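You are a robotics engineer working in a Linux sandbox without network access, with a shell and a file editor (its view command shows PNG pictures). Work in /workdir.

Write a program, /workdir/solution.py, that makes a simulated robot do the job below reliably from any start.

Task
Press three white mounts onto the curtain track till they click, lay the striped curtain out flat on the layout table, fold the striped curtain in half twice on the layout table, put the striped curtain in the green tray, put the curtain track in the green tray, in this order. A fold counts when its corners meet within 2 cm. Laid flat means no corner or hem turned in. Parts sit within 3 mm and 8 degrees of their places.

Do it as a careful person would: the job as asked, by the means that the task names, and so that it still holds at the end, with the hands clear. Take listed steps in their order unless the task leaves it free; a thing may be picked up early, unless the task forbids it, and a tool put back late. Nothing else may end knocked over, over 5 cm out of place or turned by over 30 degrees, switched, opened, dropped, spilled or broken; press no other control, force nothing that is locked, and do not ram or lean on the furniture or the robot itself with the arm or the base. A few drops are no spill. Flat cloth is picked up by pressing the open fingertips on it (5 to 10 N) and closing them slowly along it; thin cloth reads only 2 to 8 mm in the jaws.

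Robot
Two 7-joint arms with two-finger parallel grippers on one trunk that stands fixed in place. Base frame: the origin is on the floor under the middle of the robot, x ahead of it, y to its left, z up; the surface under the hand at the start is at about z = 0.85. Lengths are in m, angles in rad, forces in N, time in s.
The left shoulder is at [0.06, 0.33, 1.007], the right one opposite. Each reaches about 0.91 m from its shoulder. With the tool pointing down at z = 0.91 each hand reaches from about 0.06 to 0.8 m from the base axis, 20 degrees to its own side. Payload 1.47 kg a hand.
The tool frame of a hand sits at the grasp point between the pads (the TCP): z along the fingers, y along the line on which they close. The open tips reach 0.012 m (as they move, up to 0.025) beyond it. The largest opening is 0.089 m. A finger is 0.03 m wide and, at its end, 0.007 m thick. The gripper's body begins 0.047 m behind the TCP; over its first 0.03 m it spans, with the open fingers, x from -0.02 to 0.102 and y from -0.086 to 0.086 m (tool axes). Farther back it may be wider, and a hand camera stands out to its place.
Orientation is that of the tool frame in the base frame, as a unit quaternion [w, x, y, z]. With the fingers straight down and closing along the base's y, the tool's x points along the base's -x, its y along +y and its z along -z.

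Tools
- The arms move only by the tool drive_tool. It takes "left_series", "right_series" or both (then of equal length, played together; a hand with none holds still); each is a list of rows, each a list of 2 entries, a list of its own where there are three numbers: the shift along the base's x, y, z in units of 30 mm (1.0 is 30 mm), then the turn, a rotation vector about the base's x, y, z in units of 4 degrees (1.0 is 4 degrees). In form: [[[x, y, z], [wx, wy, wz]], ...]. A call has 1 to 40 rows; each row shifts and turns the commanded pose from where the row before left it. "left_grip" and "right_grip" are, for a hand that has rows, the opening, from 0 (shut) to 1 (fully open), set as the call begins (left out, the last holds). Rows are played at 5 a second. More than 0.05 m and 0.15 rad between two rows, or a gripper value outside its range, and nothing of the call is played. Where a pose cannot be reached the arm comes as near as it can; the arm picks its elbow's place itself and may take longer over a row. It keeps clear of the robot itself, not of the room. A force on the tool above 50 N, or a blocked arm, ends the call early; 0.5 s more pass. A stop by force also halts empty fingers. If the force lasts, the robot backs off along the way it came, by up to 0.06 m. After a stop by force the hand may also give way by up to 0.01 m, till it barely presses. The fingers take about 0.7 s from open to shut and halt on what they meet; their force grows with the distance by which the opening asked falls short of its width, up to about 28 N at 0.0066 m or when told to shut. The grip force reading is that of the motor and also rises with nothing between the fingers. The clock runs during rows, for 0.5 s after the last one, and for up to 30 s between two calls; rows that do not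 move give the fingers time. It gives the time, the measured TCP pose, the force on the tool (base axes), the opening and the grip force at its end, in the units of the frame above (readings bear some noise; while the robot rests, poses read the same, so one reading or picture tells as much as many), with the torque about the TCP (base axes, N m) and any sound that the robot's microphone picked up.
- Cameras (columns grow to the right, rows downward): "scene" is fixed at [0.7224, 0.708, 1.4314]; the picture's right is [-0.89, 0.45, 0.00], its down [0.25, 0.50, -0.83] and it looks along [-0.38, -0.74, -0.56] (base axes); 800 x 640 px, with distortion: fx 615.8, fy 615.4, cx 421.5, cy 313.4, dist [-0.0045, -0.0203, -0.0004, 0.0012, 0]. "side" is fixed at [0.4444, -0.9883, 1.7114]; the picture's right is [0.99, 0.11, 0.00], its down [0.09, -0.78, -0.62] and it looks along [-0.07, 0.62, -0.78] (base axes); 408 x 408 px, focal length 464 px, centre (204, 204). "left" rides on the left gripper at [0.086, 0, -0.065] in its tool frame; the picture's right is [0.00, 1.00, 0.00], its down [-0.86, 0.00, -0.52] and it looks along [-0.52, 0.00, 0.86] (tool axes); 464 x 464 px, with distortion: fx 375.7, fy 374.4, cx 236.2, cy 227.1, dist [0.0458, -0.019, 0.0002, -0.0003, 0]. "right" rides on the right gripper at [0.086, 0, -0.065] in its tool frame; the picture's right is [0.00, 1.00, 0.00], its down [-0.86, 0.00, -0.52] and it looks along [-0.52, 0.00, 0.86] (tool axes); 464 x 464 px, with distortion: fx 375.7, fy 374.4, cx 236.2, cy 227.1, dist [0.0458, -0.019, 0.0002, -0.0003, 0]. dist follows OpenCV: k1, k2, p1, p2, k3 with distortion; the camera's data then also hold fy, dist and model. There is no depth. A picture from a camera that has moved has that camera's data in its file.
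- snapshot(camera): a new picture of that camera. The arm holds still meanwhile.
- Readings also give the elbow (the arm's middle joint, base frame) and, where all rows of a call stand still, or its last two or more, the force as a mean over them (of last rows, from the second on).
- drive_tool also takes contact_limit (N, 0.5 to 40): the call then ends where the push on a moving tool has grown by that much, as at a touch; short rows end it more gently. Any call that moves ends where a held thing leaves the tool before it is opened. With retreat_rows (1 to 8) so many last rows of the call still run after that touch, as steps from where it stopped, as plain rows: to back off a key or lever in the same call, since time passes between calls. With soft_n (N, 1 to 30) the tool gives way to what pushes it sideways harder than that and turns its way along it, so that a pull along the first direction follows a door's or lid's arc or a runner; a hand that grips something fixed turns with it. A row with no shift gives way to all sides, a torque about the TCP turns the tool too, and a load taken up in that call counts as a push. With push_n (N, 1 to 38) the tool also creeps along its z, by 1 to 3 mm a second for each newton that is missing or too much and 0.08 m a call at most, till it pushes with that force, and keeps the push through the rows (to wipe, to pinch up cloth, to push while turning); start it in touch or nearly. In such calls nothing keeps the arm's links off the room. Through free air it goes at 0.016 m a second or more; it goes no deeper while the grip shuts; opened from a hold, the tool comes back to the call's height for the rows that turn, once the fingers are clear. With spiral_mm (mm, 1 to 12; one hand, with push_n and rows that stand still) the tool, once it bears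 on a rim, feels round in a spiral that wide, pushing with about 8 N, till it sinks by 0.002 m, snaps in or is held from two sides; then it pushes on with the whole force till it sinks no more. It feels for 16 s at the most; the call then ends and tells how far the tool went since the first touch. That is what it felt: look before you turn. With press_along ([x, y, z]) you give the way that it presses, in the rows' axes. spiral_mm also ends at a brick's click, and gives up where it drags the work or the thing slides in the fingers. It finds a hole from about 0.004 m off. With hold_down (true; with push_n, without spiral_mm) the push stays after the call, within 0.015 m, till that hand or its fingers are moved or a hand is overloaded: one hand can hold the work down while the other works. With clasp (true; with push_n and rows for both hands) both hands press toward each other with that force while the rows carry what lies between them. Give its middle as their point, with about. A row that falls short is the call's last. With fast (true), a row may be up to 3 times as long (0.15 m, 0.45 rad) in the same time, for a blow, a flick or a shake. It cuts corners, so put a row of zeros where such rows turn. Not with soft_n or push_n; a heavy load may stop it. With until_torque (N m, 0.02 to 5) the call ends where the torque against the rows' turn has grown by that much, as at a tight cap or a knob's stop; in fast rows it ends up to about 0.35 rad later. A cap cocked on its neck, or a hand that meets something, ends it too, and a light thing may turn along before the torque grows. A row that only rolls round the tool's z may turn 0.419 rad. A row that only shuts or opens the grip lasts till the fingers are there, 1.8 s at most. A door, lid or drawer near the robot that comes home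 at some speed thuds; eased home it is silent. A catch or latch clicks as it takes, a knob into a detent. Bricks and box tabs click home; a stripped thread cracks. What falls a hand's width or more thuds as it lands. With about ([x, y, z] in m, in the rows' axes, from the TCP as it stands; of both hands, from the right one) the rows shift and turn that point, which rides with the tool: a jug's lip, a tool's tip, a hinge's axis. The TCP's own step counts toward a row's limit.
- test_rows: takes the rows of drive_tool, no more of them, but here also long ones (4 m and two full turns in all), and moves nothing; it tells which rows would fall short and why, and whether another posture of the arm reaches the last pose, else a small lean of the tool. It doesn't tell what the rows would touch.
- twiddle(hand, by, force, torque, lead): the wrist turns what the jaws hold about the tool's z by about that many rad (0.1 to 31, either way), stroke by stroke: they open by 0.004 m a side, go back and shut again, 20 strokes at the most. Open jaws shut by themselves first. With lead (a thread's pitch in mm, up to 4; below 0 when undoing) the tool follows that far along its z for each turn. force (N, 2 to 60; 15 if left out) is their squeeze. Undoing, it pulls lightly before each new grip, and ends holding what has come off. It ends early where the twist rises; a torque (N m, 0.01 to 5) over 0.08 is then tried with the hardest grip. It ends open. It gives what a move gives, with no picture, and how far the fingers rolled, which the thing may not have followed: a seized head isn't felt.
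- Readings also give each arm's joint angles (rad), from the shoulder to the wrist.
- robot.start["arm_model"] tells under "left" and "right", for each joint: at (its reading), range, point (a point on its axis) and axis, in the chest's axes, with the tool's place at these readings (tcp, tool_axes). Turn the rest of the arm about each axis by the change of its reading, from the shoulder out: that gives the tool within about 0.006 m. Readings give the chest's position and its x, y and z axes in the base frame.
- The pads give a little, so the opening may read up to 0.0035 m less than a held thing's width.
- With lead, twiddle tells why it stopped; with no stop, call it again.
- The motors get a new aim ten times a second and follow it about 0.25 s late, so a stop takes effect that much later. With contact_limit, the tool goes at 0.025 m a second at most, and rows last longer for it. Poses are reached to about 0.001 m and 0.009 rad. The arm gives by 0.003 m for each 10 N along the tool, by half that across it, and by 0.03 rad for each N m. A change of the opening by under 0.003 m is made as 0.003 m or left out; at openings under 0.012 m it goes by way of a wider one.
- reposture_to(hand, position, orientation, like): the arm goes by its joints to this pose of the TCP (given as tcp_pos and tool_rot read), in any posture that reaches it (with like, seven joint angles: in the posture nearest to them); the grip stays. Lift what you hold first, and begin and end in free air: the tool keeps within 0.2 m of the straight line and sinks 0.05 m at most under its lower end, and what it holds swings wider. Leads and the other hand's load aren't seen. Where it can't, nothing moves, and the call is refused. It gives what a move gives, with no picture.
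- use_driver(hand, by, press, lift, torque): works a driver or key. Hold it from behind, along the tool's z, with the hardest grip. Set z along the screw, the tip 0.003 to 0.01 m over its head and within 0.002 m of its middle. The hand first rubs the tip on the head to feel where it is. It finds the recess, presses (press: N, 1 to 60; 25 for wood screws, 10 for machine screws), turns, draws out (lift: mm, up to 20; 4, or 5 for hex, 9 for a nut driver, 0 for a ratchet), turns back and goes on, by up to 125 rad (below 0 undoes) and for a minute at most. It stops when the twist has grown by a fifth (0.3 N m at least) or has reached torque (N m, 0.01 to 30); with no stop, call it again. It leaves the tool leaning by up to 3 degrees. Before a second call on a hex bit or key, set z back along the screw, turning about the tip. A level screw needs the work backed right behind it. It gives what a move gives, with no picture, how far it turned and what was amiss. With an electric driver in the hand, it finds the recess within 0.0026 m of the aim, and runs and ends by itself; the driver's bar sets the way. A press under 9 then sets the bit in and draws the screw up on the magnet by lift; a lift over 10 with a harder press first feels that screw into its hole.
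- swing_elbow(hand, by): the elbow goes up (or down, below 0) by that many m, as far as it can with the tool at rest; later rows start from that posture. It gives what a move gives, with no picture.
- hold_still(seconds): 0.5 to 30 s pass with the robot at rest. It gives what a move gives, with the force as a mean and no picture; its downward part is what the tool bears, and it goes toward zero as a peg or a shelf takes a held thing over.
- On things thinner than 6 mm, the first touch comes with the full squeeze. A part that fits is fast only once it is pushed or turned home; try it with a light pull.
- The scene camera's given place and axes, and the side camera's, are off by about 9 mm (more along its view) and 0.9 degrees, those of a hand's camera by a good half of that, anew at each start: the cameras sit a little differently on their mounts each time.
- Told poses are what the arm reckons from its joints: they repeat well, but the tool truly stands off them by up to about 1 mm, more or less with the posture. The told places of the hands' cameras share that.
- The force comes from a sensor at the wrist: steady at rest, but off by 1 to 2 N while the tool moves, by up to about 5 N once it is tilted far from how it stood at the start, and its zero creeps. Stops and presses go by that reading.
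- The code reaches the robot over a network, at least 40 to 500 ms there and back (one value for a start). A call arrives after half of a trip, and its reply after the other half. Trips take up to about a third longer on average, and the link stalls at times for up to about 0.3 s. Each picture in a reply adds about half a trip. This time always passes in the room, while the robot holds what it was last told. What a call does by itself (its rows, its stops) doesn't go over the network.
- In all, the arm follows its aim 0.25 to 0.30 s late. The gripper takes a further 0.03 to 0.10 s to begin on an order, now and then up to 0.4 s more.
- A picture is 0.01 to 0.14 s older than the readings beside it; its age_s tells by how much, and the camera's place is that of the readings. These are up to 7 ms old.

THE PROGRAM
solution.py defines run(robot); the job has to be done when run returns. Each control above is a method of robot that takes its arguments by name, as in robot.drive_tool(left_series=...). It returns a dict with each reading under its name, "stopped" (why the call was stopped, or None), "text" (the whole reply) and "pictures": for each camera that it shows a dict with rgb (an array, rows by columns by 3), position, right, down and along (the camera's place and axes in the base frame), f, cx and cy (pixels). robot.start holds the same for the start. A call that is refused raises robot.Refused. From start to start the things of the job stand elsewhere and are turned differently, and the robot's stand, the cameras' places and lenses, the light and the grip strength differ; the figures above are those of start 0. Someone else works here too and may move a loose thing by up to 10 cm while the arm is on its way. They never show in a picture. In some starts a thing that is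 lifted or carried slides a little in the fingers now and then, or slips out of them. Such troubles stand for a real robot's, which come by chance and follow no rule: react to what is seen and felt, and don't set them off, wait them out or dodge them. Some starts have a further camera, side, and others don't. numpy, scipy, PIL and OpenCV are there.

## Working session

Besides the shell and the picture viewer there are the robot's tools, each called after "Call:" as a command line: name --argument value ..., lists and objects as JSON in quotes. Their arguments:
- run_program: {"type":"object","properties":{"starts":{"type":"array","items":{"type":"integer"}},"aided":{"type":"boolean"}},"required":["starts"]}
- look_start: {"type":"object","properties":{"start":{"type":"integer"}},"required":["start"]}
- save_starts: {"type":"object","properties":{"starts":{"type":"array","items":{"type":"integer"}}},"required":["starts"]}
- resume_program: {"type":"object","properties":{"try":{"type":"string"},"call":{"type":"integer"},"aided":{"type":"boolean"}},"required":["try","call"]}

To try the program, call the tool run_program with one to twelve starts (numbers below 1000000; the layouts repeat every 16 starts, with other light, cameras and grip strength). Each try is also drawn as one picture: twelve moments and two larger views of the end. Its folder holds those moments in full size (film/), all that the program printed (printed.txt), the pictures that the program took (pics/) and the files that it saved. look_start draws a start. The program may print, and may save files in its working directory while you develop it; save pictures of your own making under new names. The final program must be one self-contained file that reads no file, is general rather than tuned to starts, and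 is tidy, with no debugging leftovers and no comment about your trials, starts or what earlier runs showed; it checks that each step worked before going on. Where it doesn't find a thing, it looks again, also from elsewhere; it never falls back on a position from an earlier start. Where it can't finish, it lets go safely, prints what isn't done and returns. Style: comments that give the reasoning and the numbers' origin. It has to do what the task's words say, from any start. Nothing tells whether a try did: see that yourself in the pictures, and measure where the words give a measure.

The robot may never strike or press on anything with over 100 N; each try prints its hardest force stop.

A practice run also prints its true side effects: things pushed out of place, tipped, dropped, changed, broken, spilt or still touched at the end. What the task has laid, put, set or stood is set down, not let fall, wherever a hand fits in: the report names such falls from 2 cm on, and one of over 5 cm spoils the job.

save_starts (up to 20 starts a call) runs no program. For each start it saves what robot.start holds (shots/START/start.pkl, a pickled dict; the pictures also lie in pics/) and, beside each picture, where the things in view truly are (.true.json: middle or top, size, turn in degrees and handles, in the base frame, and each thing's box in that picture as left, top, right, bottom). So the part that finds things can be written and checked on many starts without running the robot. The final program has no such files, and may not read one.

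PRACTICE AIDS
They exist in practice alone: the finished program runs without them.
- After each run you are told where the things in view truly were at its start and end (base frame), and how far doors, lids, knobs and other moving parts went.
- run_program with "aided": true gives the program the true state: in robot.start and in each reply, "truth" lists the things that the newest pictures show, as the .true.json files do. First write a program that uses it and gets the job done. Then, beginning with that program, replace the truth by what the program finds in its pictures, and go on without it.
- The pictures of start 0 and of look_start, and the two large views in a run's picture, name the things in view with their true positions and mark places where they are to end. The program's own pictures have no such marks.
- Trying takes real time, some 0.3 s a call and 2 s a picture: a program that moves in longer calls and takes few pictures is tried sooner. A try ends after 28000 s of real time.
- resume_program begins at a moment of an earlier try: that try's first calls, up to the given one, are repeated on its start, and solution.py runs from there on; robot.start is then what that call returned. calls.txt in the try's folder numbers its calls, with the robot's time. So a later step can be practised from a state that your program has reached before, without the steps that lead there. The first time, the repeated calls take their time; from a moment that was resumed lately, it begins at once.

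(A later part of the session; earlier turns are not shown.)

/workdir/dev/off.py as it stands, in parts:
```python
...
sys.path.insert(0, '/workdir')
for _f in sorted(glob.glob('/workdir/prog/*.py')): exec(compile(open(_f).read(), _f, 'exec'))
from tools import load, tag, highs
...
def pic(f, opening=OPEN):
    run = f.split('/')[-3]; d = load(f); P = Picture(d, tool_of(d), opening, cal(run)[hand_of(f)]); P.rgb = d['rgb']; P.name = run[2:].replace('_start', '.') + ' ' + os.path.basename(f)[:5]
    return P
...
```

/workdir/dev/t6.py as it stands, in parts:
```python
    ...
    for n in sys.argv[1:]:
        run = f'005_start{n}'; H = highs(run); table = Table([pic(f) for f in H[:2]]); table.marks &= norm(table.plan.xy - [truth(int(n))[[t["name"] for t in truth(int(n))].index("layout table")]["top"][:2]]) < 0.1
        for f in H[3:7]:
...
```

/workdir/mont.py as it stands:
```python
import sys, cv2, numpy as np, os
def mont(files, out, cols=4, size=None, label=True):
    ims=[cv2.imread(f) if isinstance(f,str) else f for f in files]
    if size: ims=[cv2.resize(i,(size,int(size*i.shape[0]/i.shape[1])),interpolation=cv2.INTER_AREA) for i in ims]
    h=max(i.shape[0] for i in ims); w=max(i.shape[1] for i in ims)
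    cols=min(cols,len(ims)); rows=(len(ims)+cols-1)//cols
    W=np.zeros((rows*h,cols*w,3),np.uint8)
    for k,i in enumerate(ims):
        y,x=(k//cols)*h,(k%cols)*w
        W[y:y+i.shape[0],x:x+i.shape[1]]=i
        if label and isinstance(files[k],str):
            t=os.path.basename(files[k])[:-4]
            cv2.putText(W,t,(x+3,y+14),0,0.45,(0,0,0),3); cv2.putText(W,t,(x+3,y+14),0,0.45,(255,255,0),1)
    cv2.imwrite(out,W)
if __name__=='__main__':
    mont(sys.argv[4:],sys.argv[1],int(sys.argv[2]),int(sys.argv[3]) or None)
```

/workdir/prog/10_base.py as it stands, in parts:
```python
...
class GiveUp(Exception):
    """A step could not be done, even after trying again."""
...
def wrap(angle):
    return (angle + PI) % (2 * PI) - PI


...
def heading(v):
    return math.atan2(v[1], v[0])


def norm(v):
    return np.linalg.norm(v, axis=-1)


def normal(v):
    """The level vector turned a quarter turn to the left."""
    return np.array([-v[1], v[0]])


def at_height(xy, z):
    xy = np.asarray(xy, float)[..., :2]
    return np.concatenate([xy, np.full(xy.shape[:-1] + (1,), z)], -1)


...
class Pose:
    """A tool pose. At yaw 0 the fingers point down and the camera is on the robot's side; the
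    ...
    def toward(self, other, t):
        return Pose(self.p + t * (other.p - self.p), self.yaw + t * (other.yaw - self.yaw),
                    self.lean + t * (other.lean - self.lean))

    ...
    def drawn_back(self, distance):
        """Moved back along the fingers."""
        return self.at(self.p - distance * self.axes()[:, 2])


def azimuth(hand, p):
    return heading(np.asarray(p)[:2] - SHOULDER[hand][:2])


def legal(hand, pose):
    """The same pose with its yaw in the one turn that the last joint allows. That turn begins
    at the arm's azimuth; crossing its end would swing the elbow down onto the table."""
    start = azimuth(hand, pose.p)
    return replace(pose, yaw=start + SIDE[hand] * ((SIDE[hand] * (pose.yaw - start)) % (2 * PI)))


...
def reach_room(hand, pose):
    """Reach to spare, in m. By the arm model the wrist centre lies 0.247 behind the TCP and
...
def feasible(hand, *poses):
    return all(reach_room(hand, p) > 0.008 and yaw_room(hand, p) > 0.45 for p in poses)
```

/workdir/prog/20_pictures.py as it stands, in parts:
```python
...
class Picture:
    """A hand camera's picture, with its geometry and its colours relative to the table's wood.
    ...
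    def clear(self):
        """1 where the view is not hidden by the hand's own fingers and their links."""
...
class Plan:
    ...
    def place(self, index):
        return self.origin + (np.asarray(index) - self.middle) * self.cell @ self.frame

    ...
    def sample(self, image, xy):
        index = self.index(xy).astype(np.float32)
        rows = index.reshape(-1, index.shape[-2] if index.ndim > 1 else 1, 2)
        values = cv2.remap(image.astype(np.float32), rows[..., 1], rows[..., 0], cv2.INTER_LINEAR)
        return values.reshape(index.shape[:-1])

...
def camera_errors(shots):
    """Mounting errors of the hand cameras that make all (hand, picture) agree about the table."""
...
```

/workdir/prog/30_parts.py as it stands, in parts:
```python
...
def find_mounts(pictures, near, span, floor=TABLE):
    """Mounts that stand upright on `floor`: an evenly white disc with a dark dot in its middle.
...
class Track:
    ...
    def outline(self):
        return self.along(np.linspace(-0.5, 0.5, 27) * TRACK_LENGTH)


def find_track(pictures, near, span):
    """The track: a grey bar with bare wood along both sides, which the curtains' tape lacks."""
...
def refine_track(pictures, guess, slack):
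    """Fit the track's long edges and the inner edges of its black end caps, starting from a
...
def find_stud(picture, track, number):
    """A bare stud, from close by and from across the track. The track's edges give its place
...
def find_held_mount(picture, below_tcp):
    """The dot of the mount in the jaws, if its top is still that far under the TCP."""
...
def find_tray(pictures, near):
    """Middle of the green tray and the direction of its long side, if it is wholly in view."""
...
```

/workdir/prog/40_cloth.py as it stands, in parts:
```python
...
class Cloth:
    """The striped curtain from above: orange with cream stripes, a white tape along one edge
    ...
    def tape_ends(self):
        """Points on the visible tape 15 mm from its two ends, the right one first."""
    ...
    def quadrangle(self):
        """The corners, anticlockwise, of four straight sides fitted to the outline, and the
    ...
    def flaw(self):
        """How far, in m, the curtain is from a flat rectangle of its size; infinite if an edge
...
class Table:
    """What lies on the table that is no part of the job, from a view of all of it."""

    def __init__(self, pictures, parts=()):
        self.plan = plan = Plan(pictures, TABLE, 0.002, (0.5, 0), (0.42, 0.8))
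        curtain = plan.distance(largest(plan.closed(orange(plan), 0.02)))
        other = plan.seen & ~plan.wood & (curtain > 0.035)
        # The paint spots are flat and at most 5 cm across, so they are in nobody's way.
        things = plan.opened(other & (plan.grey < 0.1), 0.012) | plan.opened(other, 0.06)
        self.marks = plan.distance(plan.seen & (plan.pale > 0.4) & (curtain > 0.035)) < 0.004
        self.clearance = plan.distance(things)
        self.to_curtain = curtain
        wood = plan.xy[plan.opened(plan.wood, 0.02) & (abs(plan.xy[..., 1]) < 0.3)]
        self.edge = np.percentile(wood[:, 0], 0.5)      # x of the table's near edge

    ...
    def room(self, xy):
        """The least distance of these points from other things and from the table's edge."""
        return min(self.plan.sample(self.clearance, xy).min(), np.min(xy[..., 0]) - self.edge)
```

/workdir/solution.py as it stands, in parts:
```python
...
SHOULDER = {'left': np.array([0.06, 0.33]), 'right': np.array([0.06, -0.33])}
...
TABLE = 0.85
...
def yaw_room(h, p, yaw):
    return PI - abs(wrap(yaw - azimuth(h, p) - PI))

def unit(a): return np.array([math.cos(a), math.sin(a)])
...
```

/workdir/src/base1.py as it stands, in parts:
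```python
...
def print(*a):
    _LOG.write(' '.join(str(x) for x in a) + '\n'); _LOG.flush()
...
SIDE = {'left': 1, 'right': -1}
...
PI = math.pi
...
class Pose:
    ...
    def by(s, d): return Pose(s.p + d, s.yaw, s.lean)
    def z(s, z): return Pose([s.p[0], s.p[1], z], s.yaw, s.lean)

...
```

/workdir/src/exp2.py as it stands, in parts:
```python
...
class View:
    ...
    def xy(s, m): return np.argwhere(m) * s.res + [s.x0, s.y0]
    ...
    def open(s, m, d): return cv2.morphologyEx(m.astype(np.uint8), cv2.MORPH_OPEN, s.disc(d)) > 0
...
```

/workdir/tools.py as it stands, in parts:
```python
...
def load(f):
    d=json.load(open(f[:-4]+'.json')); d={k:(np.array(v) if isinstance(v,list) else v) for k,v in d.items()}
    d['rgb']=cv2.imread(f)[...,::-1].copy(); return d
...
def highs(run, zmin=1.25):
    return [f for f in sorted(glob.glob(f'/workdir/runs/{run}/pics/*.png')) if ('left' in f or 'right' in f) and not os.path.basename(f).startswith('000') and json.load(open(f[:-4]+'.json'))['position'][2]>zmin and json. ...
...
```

```bash
cd /workdir; cat > prog/50_arms.py <<'EOF'
# ---------------------------------------------------------------------------------- moving

PARK = {hand: Pose([0.33, 0.45 * SIDE[hand], 1.1], PI) for hand in HANDS}
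CLEAR = 0.965       # TCP height at which the fingertips pass over the heaped curtain (7 cm high)


def overhead(xy, z):
    """The pose whose camera, set at 0.54 rad to the fingers, looks straight down on xy."""
    return Pose([xy[0] - 0.04, xy[1], z], PI, (0.54, 0))


class Arms:
    """The robot, moved by poses instead of rows, with calibrated pictures."""

    def __init__(self, robot):
        self.robot, self.readings = robot, robot.start
        self.errors = {hand: np.zeros(6) for hand in HANDS}
        self.clicks = 0         # mounts heard to snap on, less those heard to pop off

    def call(self, control, **arguments):
        """Work a control; returns why it was stopped, or None."""
        reply = getattr(self.robot, control)(**arguments)
        for line in reply['text'].splitlines():
            if 'heard:' in line:
                self.clicks += line.count('snap') - line.count('pop')
        self.readings = {**self.readings, **reply}
        return reply['stopped']

    def pose(self, hand):
        p = self.readings[f'{hand}_tcp_pos']
        axes = Rotation.from_quat(np.roll(self.readings[f'{hand}_tool_rot'], -1)).as_matrix()
        slant = max(norm(axes[:2, 2]), 1e-9)
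        lean = axes[:2, 2] / slant * math.atan2(slant, -axes[2, 2])
        yaw = -heading((Pose(p, 0, lean).axes().T @ axes)[:, 0])
        # The last joint tells in which turn the yaw lies.
        rough = azimuth(hand, p) + SIDE[hand] * (self.readings[f'{hand}_joint angles'][6] + PI)
        return Pose(p, rough + wrap(yaw - rough), lean)

    def width(self, hand):
        return self.readings[f'{hand}_grip_width']

    def holds(self, hand, least, most):
        return least < self.width(hand) < most and self.readings[f'{hand}_grip_force'] > 12

    def look(self, hand):
        data = self.call('snapshot', camera=hand) or self.readings['pictures'][hand]
        return Picture(data, self.pose(hand), self.width(hand), self.errors[hand])

    def move(self, paths, opening=None, step=0.04, turn=0.13, rest=0, **options):
        """Lead one or both hands through their poses, in rows of at most `step` and `turn`,
        and add `rest` rows that stand still. Returns why it was stopped, or None."""
        legs = {hand: [self.pose(hand)] + (path if isinstance(path, list) else [path])
                for hand, path in paths.items()}
        rows = {hand: [] for hand in paths}
        for stage in zip(*(zip(poses, poses[1:]) for poses in legs.values())):
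            count = math.ceil(max(max(norm(b.p - a.p) / step, 1e-6,
                                      math.hypot(b.yaw - a.yaw, norm(b.lean - a.lean)) / turn)
                                  for a, b in stage))
            for hand, (a, b) in zip(legs, stage):
                poses = [a.toward(b, i / count) for i in range(count + 1)]
                for old, new in zip(poses, poses[1:]):
                    spin = Rotation.from_matrix(new.axes() @ old.axes().T).as_rotvec(degrees=True)
                    rows[hand].append([((new.p - old.p) / 0.03).tolist(), (spin / 4).tolist()])
        for hand in rows:
            rows[hand] += [[[0, 0, 0], [0, 0, 0]]] * rest
            if opening is not None:
                options[f'{hand}_grip'] = opening / OPEN
        for first in range(0, len(rows[hand]), 40):
            series = {f'{hand}_series': rows[hand][first:first + 40] for hand in rows}
            stopped = self.call('drive_tool', **series, **options)
            if stopped:
                return stopped
        return None

    def stay(self, hands, opening=None, rest=1, **options):
        """Work the jaws or press without moving."""
        return self.move({hand: [] for hand in hands}, opening, rest=rest, **options)

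    def arrived(self, goals, within):
        return all(norm(self.pose(hand).p - goal.p) < within
                   and abs(wrap(self.pose(hand).yaw - goal.yaw)) < 0.1 for hand, goal in goals.items())

    def settle(self, goals, within):
        """Move to the goals and take out what the arms fall short by."""
        for _ in range(3):
            if self.arrived(goals, within):
                break
            self.move(goals, rest=1)
        return self.arrived(goals, within)

    def rise(self, z=CLEAR):
        low = {hand: self.pose(hand).z(z) for hand in HANDS if self.pose(hand).p[2] < z - 0.005}
        if low:
            self.move(low)

    def travel(self, goals, opening=OPEN):
        """Take empty hands up, across and down to their goals; a hand without one makes room."""
        ends = {hand: legal(hand, goals.get(hand, PARK[hand])) for hand in HANDS}
        self.rise()
        self.move({hand: end.z(max(end.p[2], CLEAR)) for hand, end in ends.items()}, opening,
                  step=0.07, turn=0.28, rest=1, fast=True)
        for hand in HANDS:
            if self.readings[f'{hand}_elbow'][2] < 1.12:    # keep it well above the table's things
                self.call('swing_elbow', hand=hand, by=0.15)
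        return self.settle({hand: ends[hand] for hand in goals}, 0.004)

    def calibrate(self):
        """Look at the bare middle of the table from several sides and heights."""
        shots = [(hand, self.look(hand)) for hand in HANDS]
        for view in (lambda side: Pose([0.5, 0.16 * side, 0.99], 0.0),
                     lambda side: Pose([0.52, 0.16 * side, 0.99], PI),
                     lambda side: overhead((0.52, 0.2 * side), 1.25)):
            self.travel({hand: view(SIDE[hand]) for hand in HANDS})
            shots += [(hand, self.look(hand)) for hand in HANDS]
        self.errors = camera_errors(shots)

    def survey(self, attempt=0):
        """Both cameras' pictures of the table, each attempt from another place."""
        x, y = [(0.52, 0.27), (0.6, 0.2), (0.44, 0.36), (0.56, 0.4)][attempt % 4]
        self.travel({hand: overhead((x, y * SIDE[hand]), 1.26) for hand in HANDS})
        return [self.look(hand) for hand in HANDS]


EOF
grep -n "goto\|yaw" runs/005_start1/log.txt | head -5; cat runs/005_start1/calls.txt | head -5; cat dev/t3.py; python3 - <<'EOF'
import pickle
d=pickle.load(open('/workdir/shots/1/start.pkl','rb')); print(d.keys()); print(d['text'])
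EOF
```

```text
23:    left [0.5984, 0.0007, 0.8788] yaw 242 lean [-0.  0.] F [-0.3, 0.3, 0.1] w 0.0181 gf 27.5 j7 1.229 elb 1.166
27:    left [0.4803, 0.0798, 0.879] yaw 165 lean [-0. -0.] F [0.2, 0.1, -0.3] w 0.0181 gf 27.5 j7 -0.002 elb 1.2739
38:    left [0.6958, 0.198, 0.9302] yaw 165 lean [-0.  0.] F [0.2, -0.1, 0.1] w 0.0884 gf 0.1 j7 0.14 elb 1.1929
42:    left [0.696, 0.1972, 0.8787] yaw 165 lean [-0.  0.] F [0.1, 0.1, 0.3] w 0.0256 gf 27.9 j7 0.236 elb 1.1729
46:[{'name': 'track mount', 'centre': [0.591, 0.049, 0.903], 'size': [0.026, 0.026, 0.022], 'yaw': -99.0, 'tilt': 0, 'foot_top_z': [0.892, 0.914]}, {'name': 'track mount', 'centre': [0.638, 0.317, 0.861], 'size': [0.026, 0.026, 0.022], 'yaw': 95.0, 'tilt': 0, 'foot_top_z': [0.85, 0.872]}, {'name': 'track mount', 'centre': [0.628, 0.263, 0.861], 'size': [0.026, 0.026, 0.022], 'yaw': -121.0, 'tilt': 0, 'foot_top_z': [0.85, 0.872]}]
1 2.1 s drive_tool
2 3.2 s drive_tool
3 3.5 s snapshot
4 3.9 s snapshot
5 5.0 s drive_tool
from off import *
for run in sorted(os.path.basename(r) for r in glob.glob('/workdir/runs/00[45]*')):
    n = int(run.split('start')[1]); T = truth(n); P = [pic(f) for f in highs(run)[:2]]
    t0 = time.time(); M = find_mounts(P, (0.55, 0.1), (0.33, 0.55)); t1 = time.time(); tr = find_track(P, (0.55, 0.05), (0.36, 0.55)); t2 = time.time()
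    TM = np.array([t['centre'][:2] for t in T if t['name'] == 'track mount']); tt = [t for t in T if t['name'] == 'curtain track'][0]
    print(run, [round(float(norm(TM - m).min()) * 1000, 1) for m in M], 'track', None if tr is None else (((tr.centre - tt['centre'][:2]) * 1000).round(1), round(math.degrees(wrap(2 * (tr.angle - math.radians(tt['yaw']))) / 2), 1)), '%.1f %.1f' % (t1 - t0, t2 - t1))
dict_keys(['stopped', 'text', 'clock', 'left_tcp_pos', 'left_tool_rot', 'left_contact_force', 'left_moment', 'left_grip_width', 'left_grip_force', 'left_joint angles', 'left_elbow', 'right_tcp_pos', 'right_tool_rot', 'right_contact_force', 'right_moment', 'right_grip_width', 'right_grip_force', 'right_joint angles', 'right_elbow', 'chest position', 'chest axes', 'pictures', 'arm_model'])
clock: 0.0
left_tcp_pos: [0.2979, 0.2539, 1.1814]
left_tool_rot: [0.001, 0.0, 1.0, -0.001]
left_contact_force: [0.0, 0.0, 0.0]
left_moment: [0.0, 0.0, 0.0]
left_grip_width: 0.0888
left_grip_force: 0.0
left_joint angles: [1.417, -0.878, -0.489, 1.958, -0.401, 1.965, -2.217]
left_elbow: [0.0541, 0.5271, 1.2299]
right_tcp_pos: [0.3833, -0.0807, 1.104]
right_tool_rot: [0.001, 0.0, 1.0, -0.001]
right_contact_force: [0.0, 0.0, 0.0]
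right_moment: [0.0, 0.0, 0.0]
right_grip_width: 0.0888
right_grip_force: 0.1
right_joint angles: [0.777, -0.234, -0.101, 1.892, -0.026, 1.48, -2.463]
right_elbow: [0.0521, -0.3459, 1.3039]
chest position: [0.0001, -0.0, 1.007]
chest axes: [[1.0, 0.0, 0.0], [0.0, 1.0, 0.0], [0.0, 0.0, 1.0]]
```

```bash
cd /workdir; python3 - <<'EOF'
s=open('prog/50_arms.py').read()
s=s.replace("""        data = self.call('snapshot', camera=hand) or self.readings['pictures'][hand]
        return Picture(data, self.pose(hand), self.width(hand), self.errors[hand])
""","""        self.call('snapshot', camera=hand)
        return Picture(self.readings['pictures'][hand], self.pose(hand), self.width(hand),
                       self.errors[hand])
""")
open('prog/50_arms.py','w').write(s)
s=open('prog/40_cloth.py').read()
s=s.replace("def __init__(self, pictures, parts=()):","def __init__(self, pictures):")
open('prog/40_cloth.py','w').write(s)
EOF
cat > prog/60_track.py <<'EOF'
# ---------------------------------------------------------------------------------- track and mounts

MOUNT_GRIP = TABLE + 0.029      # TCP height: the fingertips end 5 mm above the mount's foot
TRACK_GRIP = TABLE + 0.0285     # here they end 4 mm above the table
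LIFT = 0.042                    # clears mounts and the tray's rim, yet a slip does no harm
JAWS = 0.042                    # opening on the way down to a part: 8 mm of play a side or more
PITCHES = (0, 0.2, -0.2, 0.35, -0.35, 0.5, -0.5)    # tilting the fingers outward adds reach


def fingers(pose, opening=JAWS):
    """Points on the outline of the two fingertips."""
    ahead = unit(pose.yaw)
    return np.array([pose.p[:2] + side * (opening / 2 + out) * normal(ahead) + along * ahead
                     for side in (-1, 1) for out in (0, 0.008) for along in (-0.015, 0, 0.015)])


def pitched(point, yaw, pitch, depth):
    """The pose, tilted about the closing line, that has `point` that deep beyond the TCP."""
    return Pose(point, yaw, pitch * unit(yaw)).drawn_back(depth)


def grid(xs, ys):
    return [np.array([x, y]) for x in xs for y in ys]


class Scene:
    """Track, mounts and free room, as one survey shows them."""

    def __init__(self, pictures, mistaken=()):
        self.table = Table(pictures)
        self.track = find_track(pictures, (0.55, 0.0), (0.38, 0.65))
        self.loose, self.bare = [], []
        for picture in pictures:
            for xy in find_mounts([picture], picture.position, 0.34):
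                if all(norm(xy - other) > 0.015 for other in self.loose + list(mistaken)):
                    self.loose.append(xy)
        for number in (-1, 0, 1) if self.track else ():
            stud = self.track.stud(number)
            self.loose = [xy for xy in self.loose if norm(xy - stud) > 0.015]
            if not any(norm(xy - stud) < 0.008 for picture in pictures
                       for xy in find_mounts([picture], stud, 0.04, TRACK_TOP)):
                self.bare.append(number)

    def room(self, points, mount=None, track=True):
        """The least distance of the points from anything but that mount (and the track)."""
        gaps = [self.table.room(points), self.table.plan.sample(self.table.to_curtain, points).min()]
        gaps += [norm(points - xy).min() - MOUNT_HEAD / 2 for xy in self.loose if xy is not mount]
        if track:
            gaps.append(norm(points[:, None] - self.track.outline()).min() - MOUNT_HEAD / 2)
        return min(gaps)

    def way(self, start, end):
        """A point by way of which something carried low gets round the curtain."""
        def cost(via):
            line = np.concatenate([np.linspace(start, via, 20), np.linspace(via, end, 20)])
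            gap = self.table.plan.sample(self.table.to_curtain, line)
            return norm(via - start) + norm(end - via) + np.maximum(0.06 - gap, 0).sum()
        return min([(start + end) / 2] + grid(np.arange(0.4, 0.65, 0.04), np.arange(-0.2, 0.4, 0.04)),
                   key=cost)


class TrackWork:
    """Everything that is done with the track and its mounts."""

    def __init__(self, arms):
        self.arms = arms
        self.mistaken = []      # spots that looked like a mount only from afar
        self.misses = 0

    def survey(self):
        """A scene with the track and all three mounts in it, or as many as can be found."""
        scenes = []
        for attempt in range(4):
            scene = Scene(self.arms.survey(attempt), self.mistaken)
            if scene.track:
                scenes.append(scene)
                if len(scene.loose) >= len(scene.bare):
                    return scene
        if not scenes:
            raise GiveUp('the track is nowhere to be seen')
        return max(scenes, key=lambda scene: len(scene.loose) - len(scene.bare))

    def fit_mounts(self):
        for _ in range(16):
            scene = self.survey()
            if not scene.bare and self.arms.clicks >= 3:
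                return scene
            if not self.workable(scene.track):
                self.move_track(scene, self.work_place(scene))
            elif not scene.bare:
                self.press_all(scene.track)
            elif scene.loose:
                self.fit_one(scene)
            else:
                raise GiveUp('a mount is nowhere to be seen')
        raise GiveUp('not all mounts have clicked')

    @staticmethod
    def workable(track, spare=0.008):
        """Whether either hand gets above every stud with its fingers upright."""
        return all(reach_room(hand, Pose(at_height(track.stud(number), 0.93), 0)) > spare
                   for hand in HANDS for number in (-1, 1))

    def work_place(self, scene):
        places = [Track(xy, angle) for xy in grid(np.arange(0.38, 0.6, 0.02), np.arange(-0.12, 0.1, 0.03))
                  for angle in np.arange(0, PI, PI / 12)]
        return max((place for place in places if self.workable(place, 0.02)),
                   key=lambda place: min(scene.room(place.outline(), track=False), 0.06)
                   - 0.01 * norm(place.centre - scene.track.centre))

    # -- carrying

    def put_down(self, hand, pose):
        """Lower what the hand holds till it stands, let go and lift the hand clear."""
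        self.arms.move({hand: pose.up(0.008)})
        self.arms.move({hand: pose.up(-0.008)}, contact_limit=4)
        self.let_go(hand)

    def let_go(self, hand):
        self.arms.stay([hand], JAWS)
        self.arms.move({hand: self.arms.pose(hand).drawn_back(0.05)})

    def take(self, hand, pose, width):
        """Go down round a part and shut the jaws; True if they hold something of that width."""
        arms = self.arms
        arms.settle({hand: pose.drawn_back(0.035)}, 0.001)
        if not arms.move({hand: pose}, JAWS, contact_limit=6):
            arms.stay([hand], 0)
            if arms.holds(hand, width - 0.002, width + 0.001):
                return True
        self.let_go(hand)
        return False

    def carry(self, hand, path, width):
        """False if the part has slipped out on the way."""
        self.arms.move({hand: path}, step=0.03)
        return self.arms.holds(hand, width - 0.003, width + 0.002)

    def track_grasps(self, scene, place, floor):
        """All ways (cost, hand, offset, yaw, pitch, pose at the end) to move the track there."""
        for hand in HANDS:
            for yaw in (scene.track.angle, scene.track.angle + PI):
                # Between two studs, and as near the middle as may be, so that it hangs level.
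                for offset in (-0.075, -0.038, 0.038, 0.075):
                    for pitch in PITCHES:
                        grasp = legal(hand, self.track_grasp(scene.track.centre, offset, yaw, pitch))
                        cramped = max(0.01 - scene.room(fingers(grasp), track=False), 0)
                        for turned in (place.angle, place.angle + PI):
                            end = self.track_grasp(place.centre, offset, turned, pitch)
                            end = legal(hand, end.up(floor - TABLE))
                            if feasible(hand, grasp.up(LIFT), end.up(LIFT)):
                                cost = 10 * abs(offset) + abs(pitch) + 100 * cramped \
                                    + 0.1 * abs(end.yaw - grasp.yaw)
                                yield cost, hand, offset, yaw, pitch, end

    @staticmethod
    def track_grasp(centre, offset, yaw, pitch):
        # A tilted fingertip dips by half its width times the tilt.
        tip = at_height(centre + offset * unit(yaw), TRACK_GRIP - TIP + 0.015 * abs(pitch))
        return pitched(tip, yaw, pitch, TIP)

    def move_track(self, scene, place, floor=TABLE):
        """Try once to move the track to a place; the next look tells whether that worked."""
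        arms = self.arms
        ways = sorted(self.track_grasps(scene, place, floor), key=lambda way: way[0])
        if not ways:
            raise GiveUp('the track is out of reach')
        _, hand, offset, yaw, pitch, end = ways[0]
        arms.travel({hand: self.track_grasp(scene.track.centre, offset, yaw, pitch).drawn_back(0.08)},
                    JAWS)
        track = refine_track([arms.look(hand)], Track(scene.track.centre, yaw), 0.02)
        if track is None:
            return
        grasp = legal(hand, self.track_grasp(track.centre, offset, track.angle, pitch))
        if self.take(hand, grasp, TRACK_WIDTH) \
                and self.carry(hand, [grasp.up(LIFT), end.z(grasp.p[2] + LIFT)], TRACK_WIDTH):
            self.put_down(hand, end)

    def park_track(self):
        """Get the finished track out of the curtain's way, beyond the tray; returns the table."""
        for _ in range(6):
            scene = self.fit_mounts()
            if scene.track.outline()[:, 1].max() < -0.23:
                return scene.table
            places = [Track(xy, angle) for xy in grid(np.arange(0.5, 0.75, 0.01), (-0.41,))
                      for angle in (PI / 2 - 0.2, PI / 2, PI / 2 + 0.2)]
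            self.move_track(scene, max(places, key=lambda place: -0.01 * place.centre[0]
                                       + min(scene.room(place.outline(), track=False), 0.06)))
        raise GiveUp('the track could not be moved out of the way')

    # -- mounts

    def mount_grasps(self, scene):
        """All ways (cost, hand, mount, pose) to take a loose mount."""
        for mount in scene.loose:
            for yaw in np.arange(0, 2 * PI, PI / 12):
                for pitch in PITCHES:
                    pose = pitched(at_height(mount, MOUNT_GRIP - 0.011), yaw, pitch, 0.011)
                    cramped = max(0.012 - scene.room(fingers(pose), mount), 0)
                    for hand in HANDS:
                        if feasible(hand, pose.up(LIFT)):
                            cost = 2 * abs(pitch) + 100 * cramped - 0.1 * yaw_room(hand, pose) \
                                + norm(mount - SHOULDER[hand][:2])
                            yield cost, hand, mount, legal(hand, pose)

    def fit_one(self, scene):
        """Try once to fit a mount, or first to bring it where it can be taken upright."""
        arms = self.arms
        ways = sorted(self.mount_grasps(scene), key=lambda way: way[0])
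        if not ways:
            raise GiveUp('a mount is out of reach')
        _, hand, mount, grasp = ways[min(3 * self.misses, len(ways) - 1)]
        arms.travel({hand: grasp.drawn_back(0.055)}, JAWS)
        seen = [xy for xy in find_mounts([arms.look(hand)], mount, 0.04) if norm(xy - mount) < 0.012]
        if not seen:
            self.mistaken = self.mistaken[-1:] + [mount]
            return
        grasp = grasp.at(grasp.p + at_height(seen[0] - mount, 0))
        if not self.take(hand, grasp, MOUNT_HEAD):
            self.misses += 1
            return
        self.misses = 0
        grasp = arms.pose(hand)
        if norm(grasp.lean) > 0.1 or not self.seat(scene, hand, grasp):
            if arms.holds(hand, MOUNT_HEAD - 0.004, MOUNT_HEAD + 0.004):
                self.stand_mount(scene, hand, mount, grasp)

    def stand_mount(self, scene, hand, mount, grasp):
        """Set the held mount on a free spot where it is easy to take."""
        here = self.arms.pose(hand)
        spot = max(grid(np.arange(0.4, 0.64, 0.02), np.arange(-0.1, 0.3, 0.02) * SIDE[hand]),
                   key=lambda xy: min(scene.room(xy[None], mount), 0.06) - 0.02 * norm(xy - here.p[:2])
                   + min(reach_room(hand, Pose(at_height(xy, 0.93), 0)), 0.04))
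        end = here.at(at_height(spot, grasp.p[2]))
        if self.carry(hand, [here.z(grasp.p[2] + LIFT), end.up(LIFT)], MOUNT_HEAD):
            self.put_down(hand, end)

    def seat(self, scene, hand, grasp):
        """Put the held mount on a bare stud and press it; False if the stud was not found."""
        arms, track = self.arms, scene.track
        below_tcp = grasp.p[2] - TABLE - MOUNT_HEIGHT
        held = find_held_mount(arms.look(hand), below_tcp)
        # Hover across the track and 25 mm past the stud, so that the camera sees it.
        hovers = [(number, legal(hand, Pose(at_height(track.stud(number) + 0.025 * unit(yaw),
                                                      grasp.p[2] + LIFT), yaw)))
                  for number in scene.bare for yaw in (track.angle - PI / 2, track.angle + PI / 2)]
        number, hover = max(hovers, key=lambda way: min(yaw_room(hand, way[1]), 0.8)
                            + min(reach_room(hand, way[1]), 0.02) * 30
                            - 0.05 * abs(way[1].yaw - grasp.yaw))
        via = grasp.toward(hover, 0.5).at(at_height(scene.way(grasp.p[:2], hover.p[:2]), hover.p[2]))
        if held is None or not self.carry(hand, [grasp.up(LIFT), via, hover], MOUNT_HEAD):
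            return False
        arms.settle({hand: hover}, 0.002)
        picture = arms.look(hand)
        stud, dot, hover = find_stud(picture, track, number), find_held_mount(picture, below_tcp), \
            picture.tool
        if stud is None or dot is None:
            return False
        in_jaws = lambda xy, pose: at_height(xy - pose.p[:2], 0) @ pose.axes()
        if norm(in_jaws(dot, hover) - in_jaws(held, grasp)) > 0.0015:
            return False        # it has slid, and one picture cannot tell which way
        home = Pose(at_height(hover.p[:2] + stud - dot, grasp.p[2] + TRACK_TOP - TABLE), hover.yaw)
        arms.move({hand: home.z(hover.p[2])})
        arms.settle({hand: home.up(STUD_HEIGHT + 0.003)}, 0.0004)
        self.press(hand, home)
        self.let_go(hand)
        return True

    def press(self, hand, home):
        arms, clicks = self.arms, self.arms.clicks
        arms.move({hand: home.up(0.001)}, contact_limit=4)
        if arms.pose(hand).p[2] > home.p[2] + 0.005:
            arms.stay([hand], push_n=25, spiral_mm=4)
        for force in (25, 35):
            if arms.clicks == clicks:
                arms.stay([hand], rest=5, push_n=force)

    def press_all(self, track):
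        """Press the mounts that sit on the studs with shut fingertips till all have clicked."""
        arms = self.arms
        for number in (-1, 0, 1):
            if arms.clicks < 3:
                hand = 'left' if track.stud(number)[1] > 0 else 'right'
                top = Pose(at_height(track.stud(number), TRACK_TOP + MOUNT_HEIGHT + TIP), PI)
                arms.travel({hand: top.up(0.015)}, 0)
                arms.move({hand: legal(hand, top)}, contact_limit=4)
                arms.stay([hand], rest=5, push_n=30)
        arms.clicks = max(arms.clicks, 3)       # what takes 30 N without a sound is home already

    def into_tray(self, place):
        """Lay the track at its place in the tray."""
        for _ in range(6):
            pictures = look_at_tray(self.arms)
            scene = Scene(pictures)
            if scene.track is None:
                inside = refine_track(pictures, place, 0.03)
                return
            if norm(scene.track.centre - place.centre) < 0.03:
                return
            self.move_track(scene, place, TRAY_FLOOR)
        raise GiveUp('the track is not in the tray')


def look_at_tray(arms):
    arms.travel({'right': overhead((0.46, -0.48), 1.3)})
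    return [arms.look('right')]


EOF
cat > prog/70_curtain.py <<'EOF'
# ---------------------------------------------------------------------------------- the curtain

PINCH_Z = TABLE + 0.029     # the fingertips are just above flat cloth
INSET = 0.017               # half a finger's width, so that a pinch ends at the corner
STRADDLE = 0.04             # opening for a pinch across an edge: one finger on the bare table
BITE = 0.006                # how far inside the edge such a pinch is centred
STRIP = BITE + STRADDLE / 2     # the width of cloth that then stands up between the jaws


def corner_pinch(corner, along, inward):
    """A pinch across the edge that leaves the corner in the direction `along`."""
    return Pose(at_height(corner + INSET * along + BITE * inward, PINCH_Z), heading(along))


def half_turned(pose):
    return replace(pose, yaw=pose.yaw + PI)


class CurtainWork:
    """Laying out, folding and stowing the striped curtain."""

    def __init__(self, arms, table):
        self.arms, self.table = arms, table
        self.near = table.plan.xy[table.to_curtain == 0].mean(0)
        self.far = min(table.edge + 0.53, 0.70)     # of the laid curtain: short of the swatches

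    def look(self):
        """The curtain from above, with the hands clear of it."""
        for attempt in range(4):
            self.arms.travel({'left': overhead((min(self.near[0] - 0.08, 0.46), self.near[1]), 1.33)})
            cloth = Cloth([self.arms.look('left')], self.near, self.table)
            if not cloth.found:
                cloth = Cloth(self.arms.survey(attempt), (0.5, 0), self.table)
            if cloth.found:
                self.near = cloth.centre
                if cloth.whole or attempt:
                    return cloth
        raise GiveUp('the curtain is nowhere to be seen')

    def holding(self, hands):
        return all(self.arms.holds(hand, 0.0006, 0.02) for hand in hands)

    def pinch(self, poses, opening=STRADDLE):
        """Take the cloth at these poses; if a hand gets none, all let go."""
        arms = self.arms
        if not arms.travel({hand: pose.z(0.945) for hand, pose in poses.items()}, opening):
            return False
        arms.move({hand: legal(hand, pose) for hand, pose in poses.items()}, step=0.03)
        arms.stay(poses, rest=2, push_n=7)
        arms.stay(poses, 0, push_n=7)
        if not self.holding(poses):
            self.release(poses)
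            return False
        return True

    def release(self, hands, opening=0.03):
        self.arms.stay(hands, opening)
        self.arms.rise()

    def lead(self, paths, **options):
        """Move the held cloth; if it slips from a hand, lower it and let go."""
        self.arms.move(paths, step=0.03, **options)
        if self.holding(paths):
            return True
        self.arms.move({hand: self.arms.pose(hand).z(PINCH_Z + 0.02) for hand in paths})
        self.release(paths)
        return False

    # -- laying out

    def lay_flat(self):
        for _ in range(10):
            cloth = self.look()
            if cloth.flaw() < 0.015:
                return cloth
            plans = list(self.lay_plans(cloth))
            if plans:
                self.lay(*min(plans, key=lambda plan: plan[0])[1:])
            else:
                self.drag(cloth)
        raise GiveUp('the curtain is not flat')

    def drag(self, cloth):
        """Draw the heap out by the right end of its tape, which frees the two left corners."""
        ends = cloth.tape_ends()
        start = ends[0] if ends else cloth.centre
        goal = np.array([min(self.table.edge + 0.29, 0.46), -0.18])
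        if start[1] < -0.1:
            start, goal = ends[1] if ends else start, np.array([0.5, 0.3])
        pose = Pose(at_height(start, PINCH_Z), PI / 2)
        if self.pinch({'left': pose}, 0.035):
            here = self.arms.pose('left')
            if self.lead({'left': [here.z(0.905), here.at(at_height(goal, 0.905))]}):
                self.release(['left'])

    def edges(self, cloth):
        """Edges by which the curtain might be lifted: (cost, two pinches, length)."""
        corners = cloth.corners()
        for i, a in enumerate(corners):
            for b in corners[:i]:
                gap = norm(b.xy - a.xy)
                toward = (b.xy - a.xy) / gap
                ka, kb = np.argmax(np.array(a.edges) @ toward), np.argmax(np.array(b.edges) @ -toward)
                bent = 2 - a.edges[ka] @ toward + b.edges[kb] @ toward
                tapes = (a.tape is not None) + (b.tape is not None)
                length = CLOTH_SHORT if tapes == 1 else CLOTH_LONG
                fits = all(c.tape is None or (c.tape == k) == (tapes == 2) for c, k in ((a, ka), (b, kb)))
                if fits and 0.14 < gap < length + 0.025 and bent < 1:
                    yield bent, [corner_pinch(c.xy, c.edges[k], c.edges[1 - k])
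                                 for c, k in ((a, ka), (b, kb))], length
        ends = cloth.tape_ends()
        if ends and norm(ends[1] - ends[0]) > 0.25:
            along = heading(ends[1] - ends[0])
            yield 2, [Pose(at_height(xy, PINCH_Z), along + k * PI) for k, xy in enumerate(ends)], CLOTH_LONG

    def lay_plans(self, cloth):
        """Ways (cost, pinches, yaws when lifted, edge length) that both arms can manage."""
        for cost, pinches, length in self.edges(cloth):
            for poses in (dict(zip(HANDS, pinches)), dict(zip(HANDS, pinches[::-1]))):
                turn = wrap(-PI / 2 - heading(poses['right'].p - poses['left'].p))
                yaws = {}
                for hand, pose in list(poses.items()):
                    # The held edge ends up running straight across to the other hand.
                    change = turn + wrap(-SIDE[hand] * PI / 2 - pose.yaw - turn)
                    for option in (half_turned(pose), pose):
                        start = legal(hand, option)
                        end = Pose([0.4, 0.17 * SIDE[hand], 0.9], start.yaw + change)
                        if feasible(hand, start, end) and abs(legal(hand, end).yaw - end.yaw) < 1:
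                            poses[hand], yaws[hand] = start, end.yaw
                if len(yaws) == 2 and abs(turn) < 1.9:
                    yield cost + 0.2 * abs(turn), poses, yaws, length

    def lay(self, poses, yaws, length):
        """Lift the curtain by an edge till it hangs free, pull that edge straight, and draw it
        forward and down so that the rest trails out flat behind."""
        arms, drop = self.arms, CLOTH_LONG + CLOTH_SHORT - length
        far = self.far - 0.04 * (drop < length)
        near, top = max(far - drop - 0.09, 0.22), TABLE + drop + 0.03

        def both(x, z, gap):
            return {hand: Pose([x, SIDE[hand] * gap / 2, z], yaws[hand]) for hand in HANDS}

        def path(*stations):
            return {hand: [station[hand] for station in stations] for hand in HANDS}

        if not self.pinch(poses):
            return
        gap = max(min(norm(poses['left'].p - poses['right'].p), length - 2 * INSET) - 0.015, 0.2)
        if not self.lead(path({hand: arms.pose(hand).z(0.95) for hand in HANDS},
                              both(near + 0.06, top - 0.05, gap), both(near, top, gap))):
            return
        arms.move(both(near, top, length - 2 * INSET + 0.01), contact_limit=3)
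        gap = arms.pose('left').p[1] - arms.pose('right').p[1] - 0.004
        arms.move(both(near, top, gap), rest=2)
        if self.lead(path(both(far - 0.14, 0.93, gap), both(far - 0.03, 0.89, gap),
                          both(far - STRIP, PINCH_Z + 0.002, gap))):
            arms.stay(HANDS, 0.04)
            arms.move(path(both(far, PINCH_Z + 0.004, gap), both(far + 0.005, 0.92, gap)), step=0.02)
        self.near = np.array([far - drop / 2, 0])

    # -- folding

    @staticmethod
    def sides(cloth):
        """The near and the far corners, each by hand, and the directions left and away."""
        box = cloth.quadrangle()[0]
        first = np.argmin([(a + b)[0] for a, b in zip(box, np.roll(box, -1, 0))])
        near_left, near_right, far_right, far_left = np.roll(box, -first, 0)
        left = near_left + far_left - near_right - far_right
        left /= norm(left)
        return dict(zip(HANDS, (near_left, near_right))), dict(zip(HANDS, (far_left, far_right))), \
            left, -normal(left)

    def fold(self, cloth):
        """Bring the two far corners over onto the near ones."""
        arms = self.arms
        near, far, left, away = self.sides(cloth)
        poses = {hand: corner_pinch(far[hand], -SIDE[hand] * left, -away) for hand in HANDS}
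        if not self.pinch(poses):
            return
        paths = {}
        for hand in HANDS:
            start = arms.pose(hand)
            goal = near[hand] - SIDE[hand] * INSET * left + 0.75 * STRIP * away
            end = start.at(at_height(goal, TABLE + 0.008 + TIP))
            # A third of the length high: any higher, and the lower half would be lifted too.
            paths[hand] = [start.toward(end, (1 - math.cos(t)) / 2).up(norm(far[hand] - near[hand]) / 3 * math.sin(t))
                           for t in np.linspace(0, PI, 11)[1:]]
        if self.lead(paths):
            self.release(HANDS, 0.07)
        self.near = (3 * sum(near.values()) + sum(far.values())) / 8

    def turn(self, cloth):
        """Take the once folded curtain by its open edge and lay that edge toward the tray, so
        that the second fold too can be made from far to near with both hands."""
        arms = self.arms
        near, far, left, away = self.sides(cloth)
        depth = norm(far['left'] - near['left'])
        poses = {hand: corner_pinch(near[hand], -SIDE[hand] * left, away) for hand in HANDS}
        poses['right'] = half_turned(poses['right'])
        if not self.pinch(poses):
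            return
        half = norm(poses['left'].p - poses['right'].p) / 2
        x = self.table.edge + 0.06 + half
        x = max(x, 0.46)
        starts = {hand: arms.pose(hand) for hand in HANDS}
        angle, middle = heading(left), (starts['left'].p + starts['right'].p) / 2

        def both(centre, direction):
            return {hand: Pose(centre + at_height(SIDE[hand] * half * unit(direction), 0),
                               starts[hand].yaw + direction - angle) for hand in HANDS}

        top = TABLE + depth + 0.025
        y = 0.15
        end = y - depth - 0.04
        stations = [both(np.array([middle[0] + depth / 2, middle[1], top]), angle)]
        stations += [both((1 - t) * stations[0]['left'].p / 2 + (1 - t) * stations[0]['right'].p / 2
                          + t * np.array([x, y, top]), angle * (1 - t)) for t in np.linspace(0, 1, 7)[1:]]
        stations += [both(np.array([x, end + 0.07, 0.91]), 0), both(np.array([x, end + STRIP, PINCH_Z + 0.003]), 0)]
        if self.lead({hand: [station[hand] for station in stations] for hand in HANDS}):
            self.release(HANDS, 0.07)
        self.near = np.array([x, end + depth / 2])

    def fold_twice(self, cloth):
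        self.fold(cloth)
        self.turn(self.look())
        self.fold(self.look())
        return self.look()

    def into_tray(self, cloth):
        arms = self.arms
        tray = find_tray(look_at_tray(arms), (0.46, -0.48))
        if tray is None:
            raise GiveUp('the tray is nowhere to be seen')
        centre, angle = tray
        near, far, left, away = self.sides(cloth)
        length = norm(near['left'] - near['right'])
        edge = (near['right'] + far['right']) / 2
        pose = Pose(at_height(edge + BITE * left, PINCH_Z), heading(-away))
        across = normal(unit(angle))
        if self.pinch({'right': pose}):
            start = arms.pose('right')
            at = lambda v, z: Pose(at_height(centre + v * across, z), start.yaw + wrap(angle - heading(away)))
            if self.lead({'right': [start.up(0.05), at(0.17, 0.95), at(-0.03, 0.93), at(-0.095, TRAY_FLOOR + 0.03)]}):
                self.release(['right'], 0.04)
        return Track(centre + 0.105 * across, angle)


EOF
cat > prog/80_run.py <<'EOF'
# ---------------------------------------------------------------------------------- the job

def run(robot):
    arms = Arms(robot)
    try:
        arms.calibrate()
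        track = TrackWork(arms)
        curtain = CurtainWork(arms, track.park_track())
        place = curtain.into_tray(curtain.fold_twice(curtain.lay_flat()))
        track.into_tray(place)
        print('Done.')
    except GiveUp as trouble:
        print(f'Not done: {trouble}.')
    arms.travel({})
EOF
cat > dev/wrap.py <<'EOF'


# ======================= DEV WRAPPER (not part of the final program)
import os, time, traceback, builtins, functools
_LOG = open('log.txt', 'w')
START = int(os.getcwd().split('start')[-1]) if 'start' in os.getcwd() else 0
def log(*a):
    _LOG.write(' '.join(str(x) for x in a) + '\n'); _LOG.flush()
np.set_printoptions(precision=4, suppress=True, legacy='1.25')
class _Proxy:
    def __init__(s, r): s.r = r; s.start = r.start; s.Refused = r.Refused; s.n = 0; s.clock = r.start.get('clock', 0); s.truth = r.start.get('truth')
    def __getattr__(s, name):
        def f(**kw):
            t = time.time(); r = getattr(s.r, name)(**kw); s.n += 1
            opts = {k: (round(v, 2) if isinstance(v, float) else v) for k, v in kw.items() if not k.endswith('series')}
            rows = [f'{k[0]}{len(v)}' for k, v in kw.items() if k.endswith('series')]
            extra = [l[:150] for l in r['text'].split('\n') if not l.startswith(('left', 'right', 'chest', 'clock', 'taken', 'stopped'))]
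            line = f'[{s.n} {name[:5]} {" ".join(rows)} {opts} t={r.get("clock", s.clock):.0f} real {time.time() - t:.0f}] {(r["stopped"] or "")[:90]} {" ".join(extra)}'
            s.clock = r.get('clock', s.clock)
            if 'left_tcp_pos' in r:
                for h in HANDS:
                    if r[h + '_tcp_pos'][2] < 0.96 or r[h + '_grip_force'] > 5 or r['stopped']:
                        line += f' | {h[0]} {r[h + "_tcp_pos"]} F{r[h + "_contact_force"]} w{r[h + "_grip_width"]} gf{r[h + "_grip_force"]}'
            log(line)
            if r.get('truth'):
                s.truth = r['truth']
                for t in r['truth']:
                    if t['name'] == 'striped curtain': log('   T curtain', t['own_corners'], 'top', t['top_z'], 'open', t['lies_open'])
                log('   T', *[f"{t['name'][-5:]} {t['centre']} y{t.get('yaw')} t{t.get('tilt')};" for t in r['truth'] if t['name'] in ('track mount', 'curtain track')])
            return r
        return f
def _trace(cls, *names):
    for name in names:
        def deco(fn, name=name):
            @functools.wraps(fn)
            def g(*a, **k):
                log('>', name, *[x for x in a[1:] if isinstance(x, (str, int, float, Pose, Track, dict))]); r = fn(*a, **k)
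                if isinstance(r, (bool, Track, np.ndarray, tuple)) or cls is None: log('<', name, r)
                if isinstance(r, Scene): log('< scene', r.track, 'loose', r.loose, 'bare', r.bare, 'edge', r.table.edge)
                if isinstance(r, Cloth):
                    q = r.quadrangle(); log('< cloth', 'flaw %.3f' % r.flaw(), 'rag %.3f' % q[1], 'box', q[0].round(3).tolist(), 'corners', [(c.xy.round(3).tolist(), c.tape) for c in r.corners()])
                return r
            return g
        if cls is None: globals()[name] = deco(globals()[name])
        elif hasattr(cls, name): setattr(cls, name, deco(getattr(cls, name)))
#VARIANTS
_trace(TrackWork, 'survey', 'move_track', 'take', 'fit_one', 'stand_mount', 'seat', 'press', 'press_all', 'into_tray', 'right_mount')
_trace(CurtainWork, 'look', 'pinch', 'drag', 'lay', 'fold', 'turn', 'into_tray', 'lay_flat')
_trace(None, 'find_stud', 'find_held_mount', 'find_tray')
_run = run
def run(robot):
    global PROXY
    PROXY = _Proxy(robot)
    try: _run(PROXY)
    except Exception: log(traceback.format_exc()); print(traceback.format_exc()[-300:])
    log('END cpu', time.process_time())
EOF
cat > dev/var1.py <<'EOF'
def _press(self, hand, home):
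    arms, clicks = self.arms, self.arms.clicks
    v = START % 4; log('PRESSVAR', v)
    arms.move({hand: home.up(0.001)}, contact_limit=4)
    if arms.pose(hand).p[2] > home.p[2] + 0.005 or v == 2:
        arms.stay([hand], push_n=25, spiral_mm=4 if v != 2 else 3)
    for force in (25, 35):
        if arms.clicks == clicks:
            if v == 1: arms.stay([hand], rest=5, push_n=force, soft_n=2)
            elif v == 3 and force == 25:
                arms.move({hand: home.at(home.p + at_height(-0.004 * unit(azimuth(hand, home.p)), -0.011))}, step=0.003, rest=1)
                arms.move({hand: home}, step=0.01)
            else: arms.stay([hand], rest=5, push_n=force)
    log('PRESSRESULT', v, arms.clicks - clicks)
    arms.look(hand)
TrackWork.press = _press
EOF
cat > dev/build.sh <<'EOF'
#!/bin/bash
# usage: build.sh [variant file]
cd /workdir
python3 - "$1" <<'PY'
import sys, glob
s = ''.join(open(f).read() for f in sorted(glob.glob('prog/*.py')))
w = open('dev/wrap.py').read().replace('#VARIANTS', open(sys.argv[1]).read() if sys.argv[1] else '')
open('solution.py', 'w').write(s + w)
compile(s + w, 'solution.py', 'exec')
PY
python3 -m pyflakes solution.py 2>/dev/null | head
EOF
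chmod +x dev/build.sh; dev/build.sh dev/var1.py
cat > dev/t9.py <<'EOF'
from off import *
for n in sys.argv[1:]:
    run = f'005_start{n}'; H = highs(run); P = [pic(f) for f in H[:2]]; t = time.time(); sc = Scene(P); t1 = time.time()
    w = TrackWork(None); pl = w.work_place(sc); t2 = time.time()
    g = sorted(w.track_grasps(sc, pl, TABLE), key=lambda w: w[0]); t3 = time.time(); m = sorted(w.mount_grasps(sc), key=lambda w: w[0]); t4 = time.time()
    print(n, sc.track, sc.loose, sc.bare, sc.table.edge, w.workable(sc.track), pl, g[0], m[0], np.diff([t, t1, t2, t3, t4]).round(1))
    c = CurtainWork(None, sc.table)
    for f in H[2:5]:
        p = pic(f); cl = Cloth([p], p.position, sc.table); print('   ', len(cl.corners()), [(round(e[0], 2), e[2]) for e in c.edges(cl)], [(round(p[0], 2), p[2]) for p in c.lay_plans(cl)])
EOF
cd dev; python3 t9.py 1 2 4 6
```

```text
1 Track(centre=array([ 5.99624229e-01, -5.33621958e-04]), angle=np.float64(1.0883700930268285)) [array([0.69674719, 0.19730317]), array([0.62841805, 0.26306495]), array([0.63779925, 0.31707679])] [-1, 0, 1] 0.20600000000000002 False Track(centre=array([0.56, 0.  ]), angle=np.float64(1.5707963267948966)) (np.float64(0.42824262337680674), 'right', -0.038, np.float64(1.0883700930268285), 0, Pose(p=array([ 0.56  , -0.038 ,  0.8785]), yaw=np.float64(-4.71238898038469), lean=array([0., 0.]))) (np.float64(0.2660207411368766), 'left', array([0.63779925, 0.31707679]), Pose(p=array([0.63779925, 0.31707679, 0.879     ]), yaw=np.float64(3.141592653589793), lean=array([-0.,  0.]))) [0.9 0.2 0.  0.1]
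    0 [] []
    1 [(2, 0.4)] [(2.05, {'left': 4.71238898038469, 'right': -4.71238898038469})]
    1 [(2, 0.4)] [(2.0, {'left': 4.71238898038469, 'right': -4.71238898038469})]
2 Track(centre=array([ 0.62374053, -0.15729809]), angle=np.float64(1.5111744959407893)) [array([0.61312393, 0.04026721]), array([0.51030732, 0.13847651]), array([ 0.69691626, -0.11808655])] [-1, 0, 1] 0.21399999999999997 False Track(centre=array([ 0.5 , -0.12]), angle=np.float64(0.5235987755982988)) (np.float64(0.47875757203424907), 'right', 0.038, np.float64(4.6527671495305825), 0, Pose(p=array([ 0.46709103, -0.139     ,  0.8785    ]), yaw=np.float64(-2.6179938779914944), lean=array([-0., -0.]))) (np.float64(0.1873310667713482), 'left', array([0.51030732, 0.13847651]), Pose(p=array([0.51030732, 0.13847651, 0.879     ]), yaw=np.float64(2.617993877991494), lean=array([-0.,  0.]))) [0.8 0.2 0.  0.1]
    0 [] []
    2 [(np.float64(0.01), 0.32), (2, 0.4)] [(np.float64(0.27), {'left': 1.5707963267948961, 'right': -4.71238898038469}), (np.float64(0.38), {'left': 4.71238898038469, 'right': -1.5707963267948966}), (2.06, {'left': 4.71238898038469, 'right': -4.71238898038469})]
    1 [(2, 0.4)] [(2.03, {'left': 4.71238898038469, 'right': -4.712388980384689})]
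4 Track(centre=array([ 0.60646369, -0.04843168]), angle=np.float64(1.352785616900044)) [array([0.59360828, 0.38524274]), array([0.70590791, 0.27872414]), array([0.68739099, 0.23145845])] [-1, 0, 1] 0.20600000000000002 False Track(centre=array([ 0.56, -0.06]), angle=np.float64(0.7853981633974483)) (np.float64(0.4367387453502595), 'left', -0.038, np.float64(4.494378270489837), 0, Pose(p=array([ 0.58687006, -0.03312994,  0.8785    ]), yaw=np.float64(3.926990816987242), lean=array([-0., -0.]))) (np.float64(0.2326168742006221), 'left', array([0.59360828, 0.38524274]), Pose(p=array([0.59360828, 0.38524274, 0.879     ]), yaw=np.float64(3.141592653589793), lean=array([-0.,  0.]))) [0.9 0.2 0.  0.1]
    1 [] []
    0 [] []
    1 [] []
6 Track(centre=array([0.5591305 , 0.17183041]), angle=np.float64(0.07203056615917794)) [array([ 0.68444005, -0.00212179]), array([0.53264794, 0.37727971]), array([ 0.60583295, -0.17942819])] [-1, 0, 1] 0.20800000000000002 False Track(centre=array([0.54, 0.06]), angle=np.float64(1.832595714594046)) (np.float64(0.5181027505154925), 'left', 0.038, np.float64(3.213623219748971), 0, Pose(p=array([0.53016488, 0.09670518, 0.8785    ]), yaw=np.float64(1.8325957145940461), lean=array([-0.,  0.]))) (np.float64(0.17081751511172943), 'left', array([0.53264794, 0.37727971]), Pose(p=array([0.53264794, 0.37727971, 0.879     ]), yaw=np.float64(3.141592653589793), lean=array([-0.,  0.]))) [0.9 0.2 0.  0.1]
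    1 [] []
    1 [(2, 0.4)] [(2.07, {'left': 4.71238898038469, 'right': -4.71238898038469})]
    2 [(np.float64(0.02), 0.32), (2, 0.4)] [(np.float64(0.26), {'left': 4.71238898038469, 'right': -1.570796326794897}), (2.03, {'left': 4.71238898038469, 'right': -4.71238898038469})]
```

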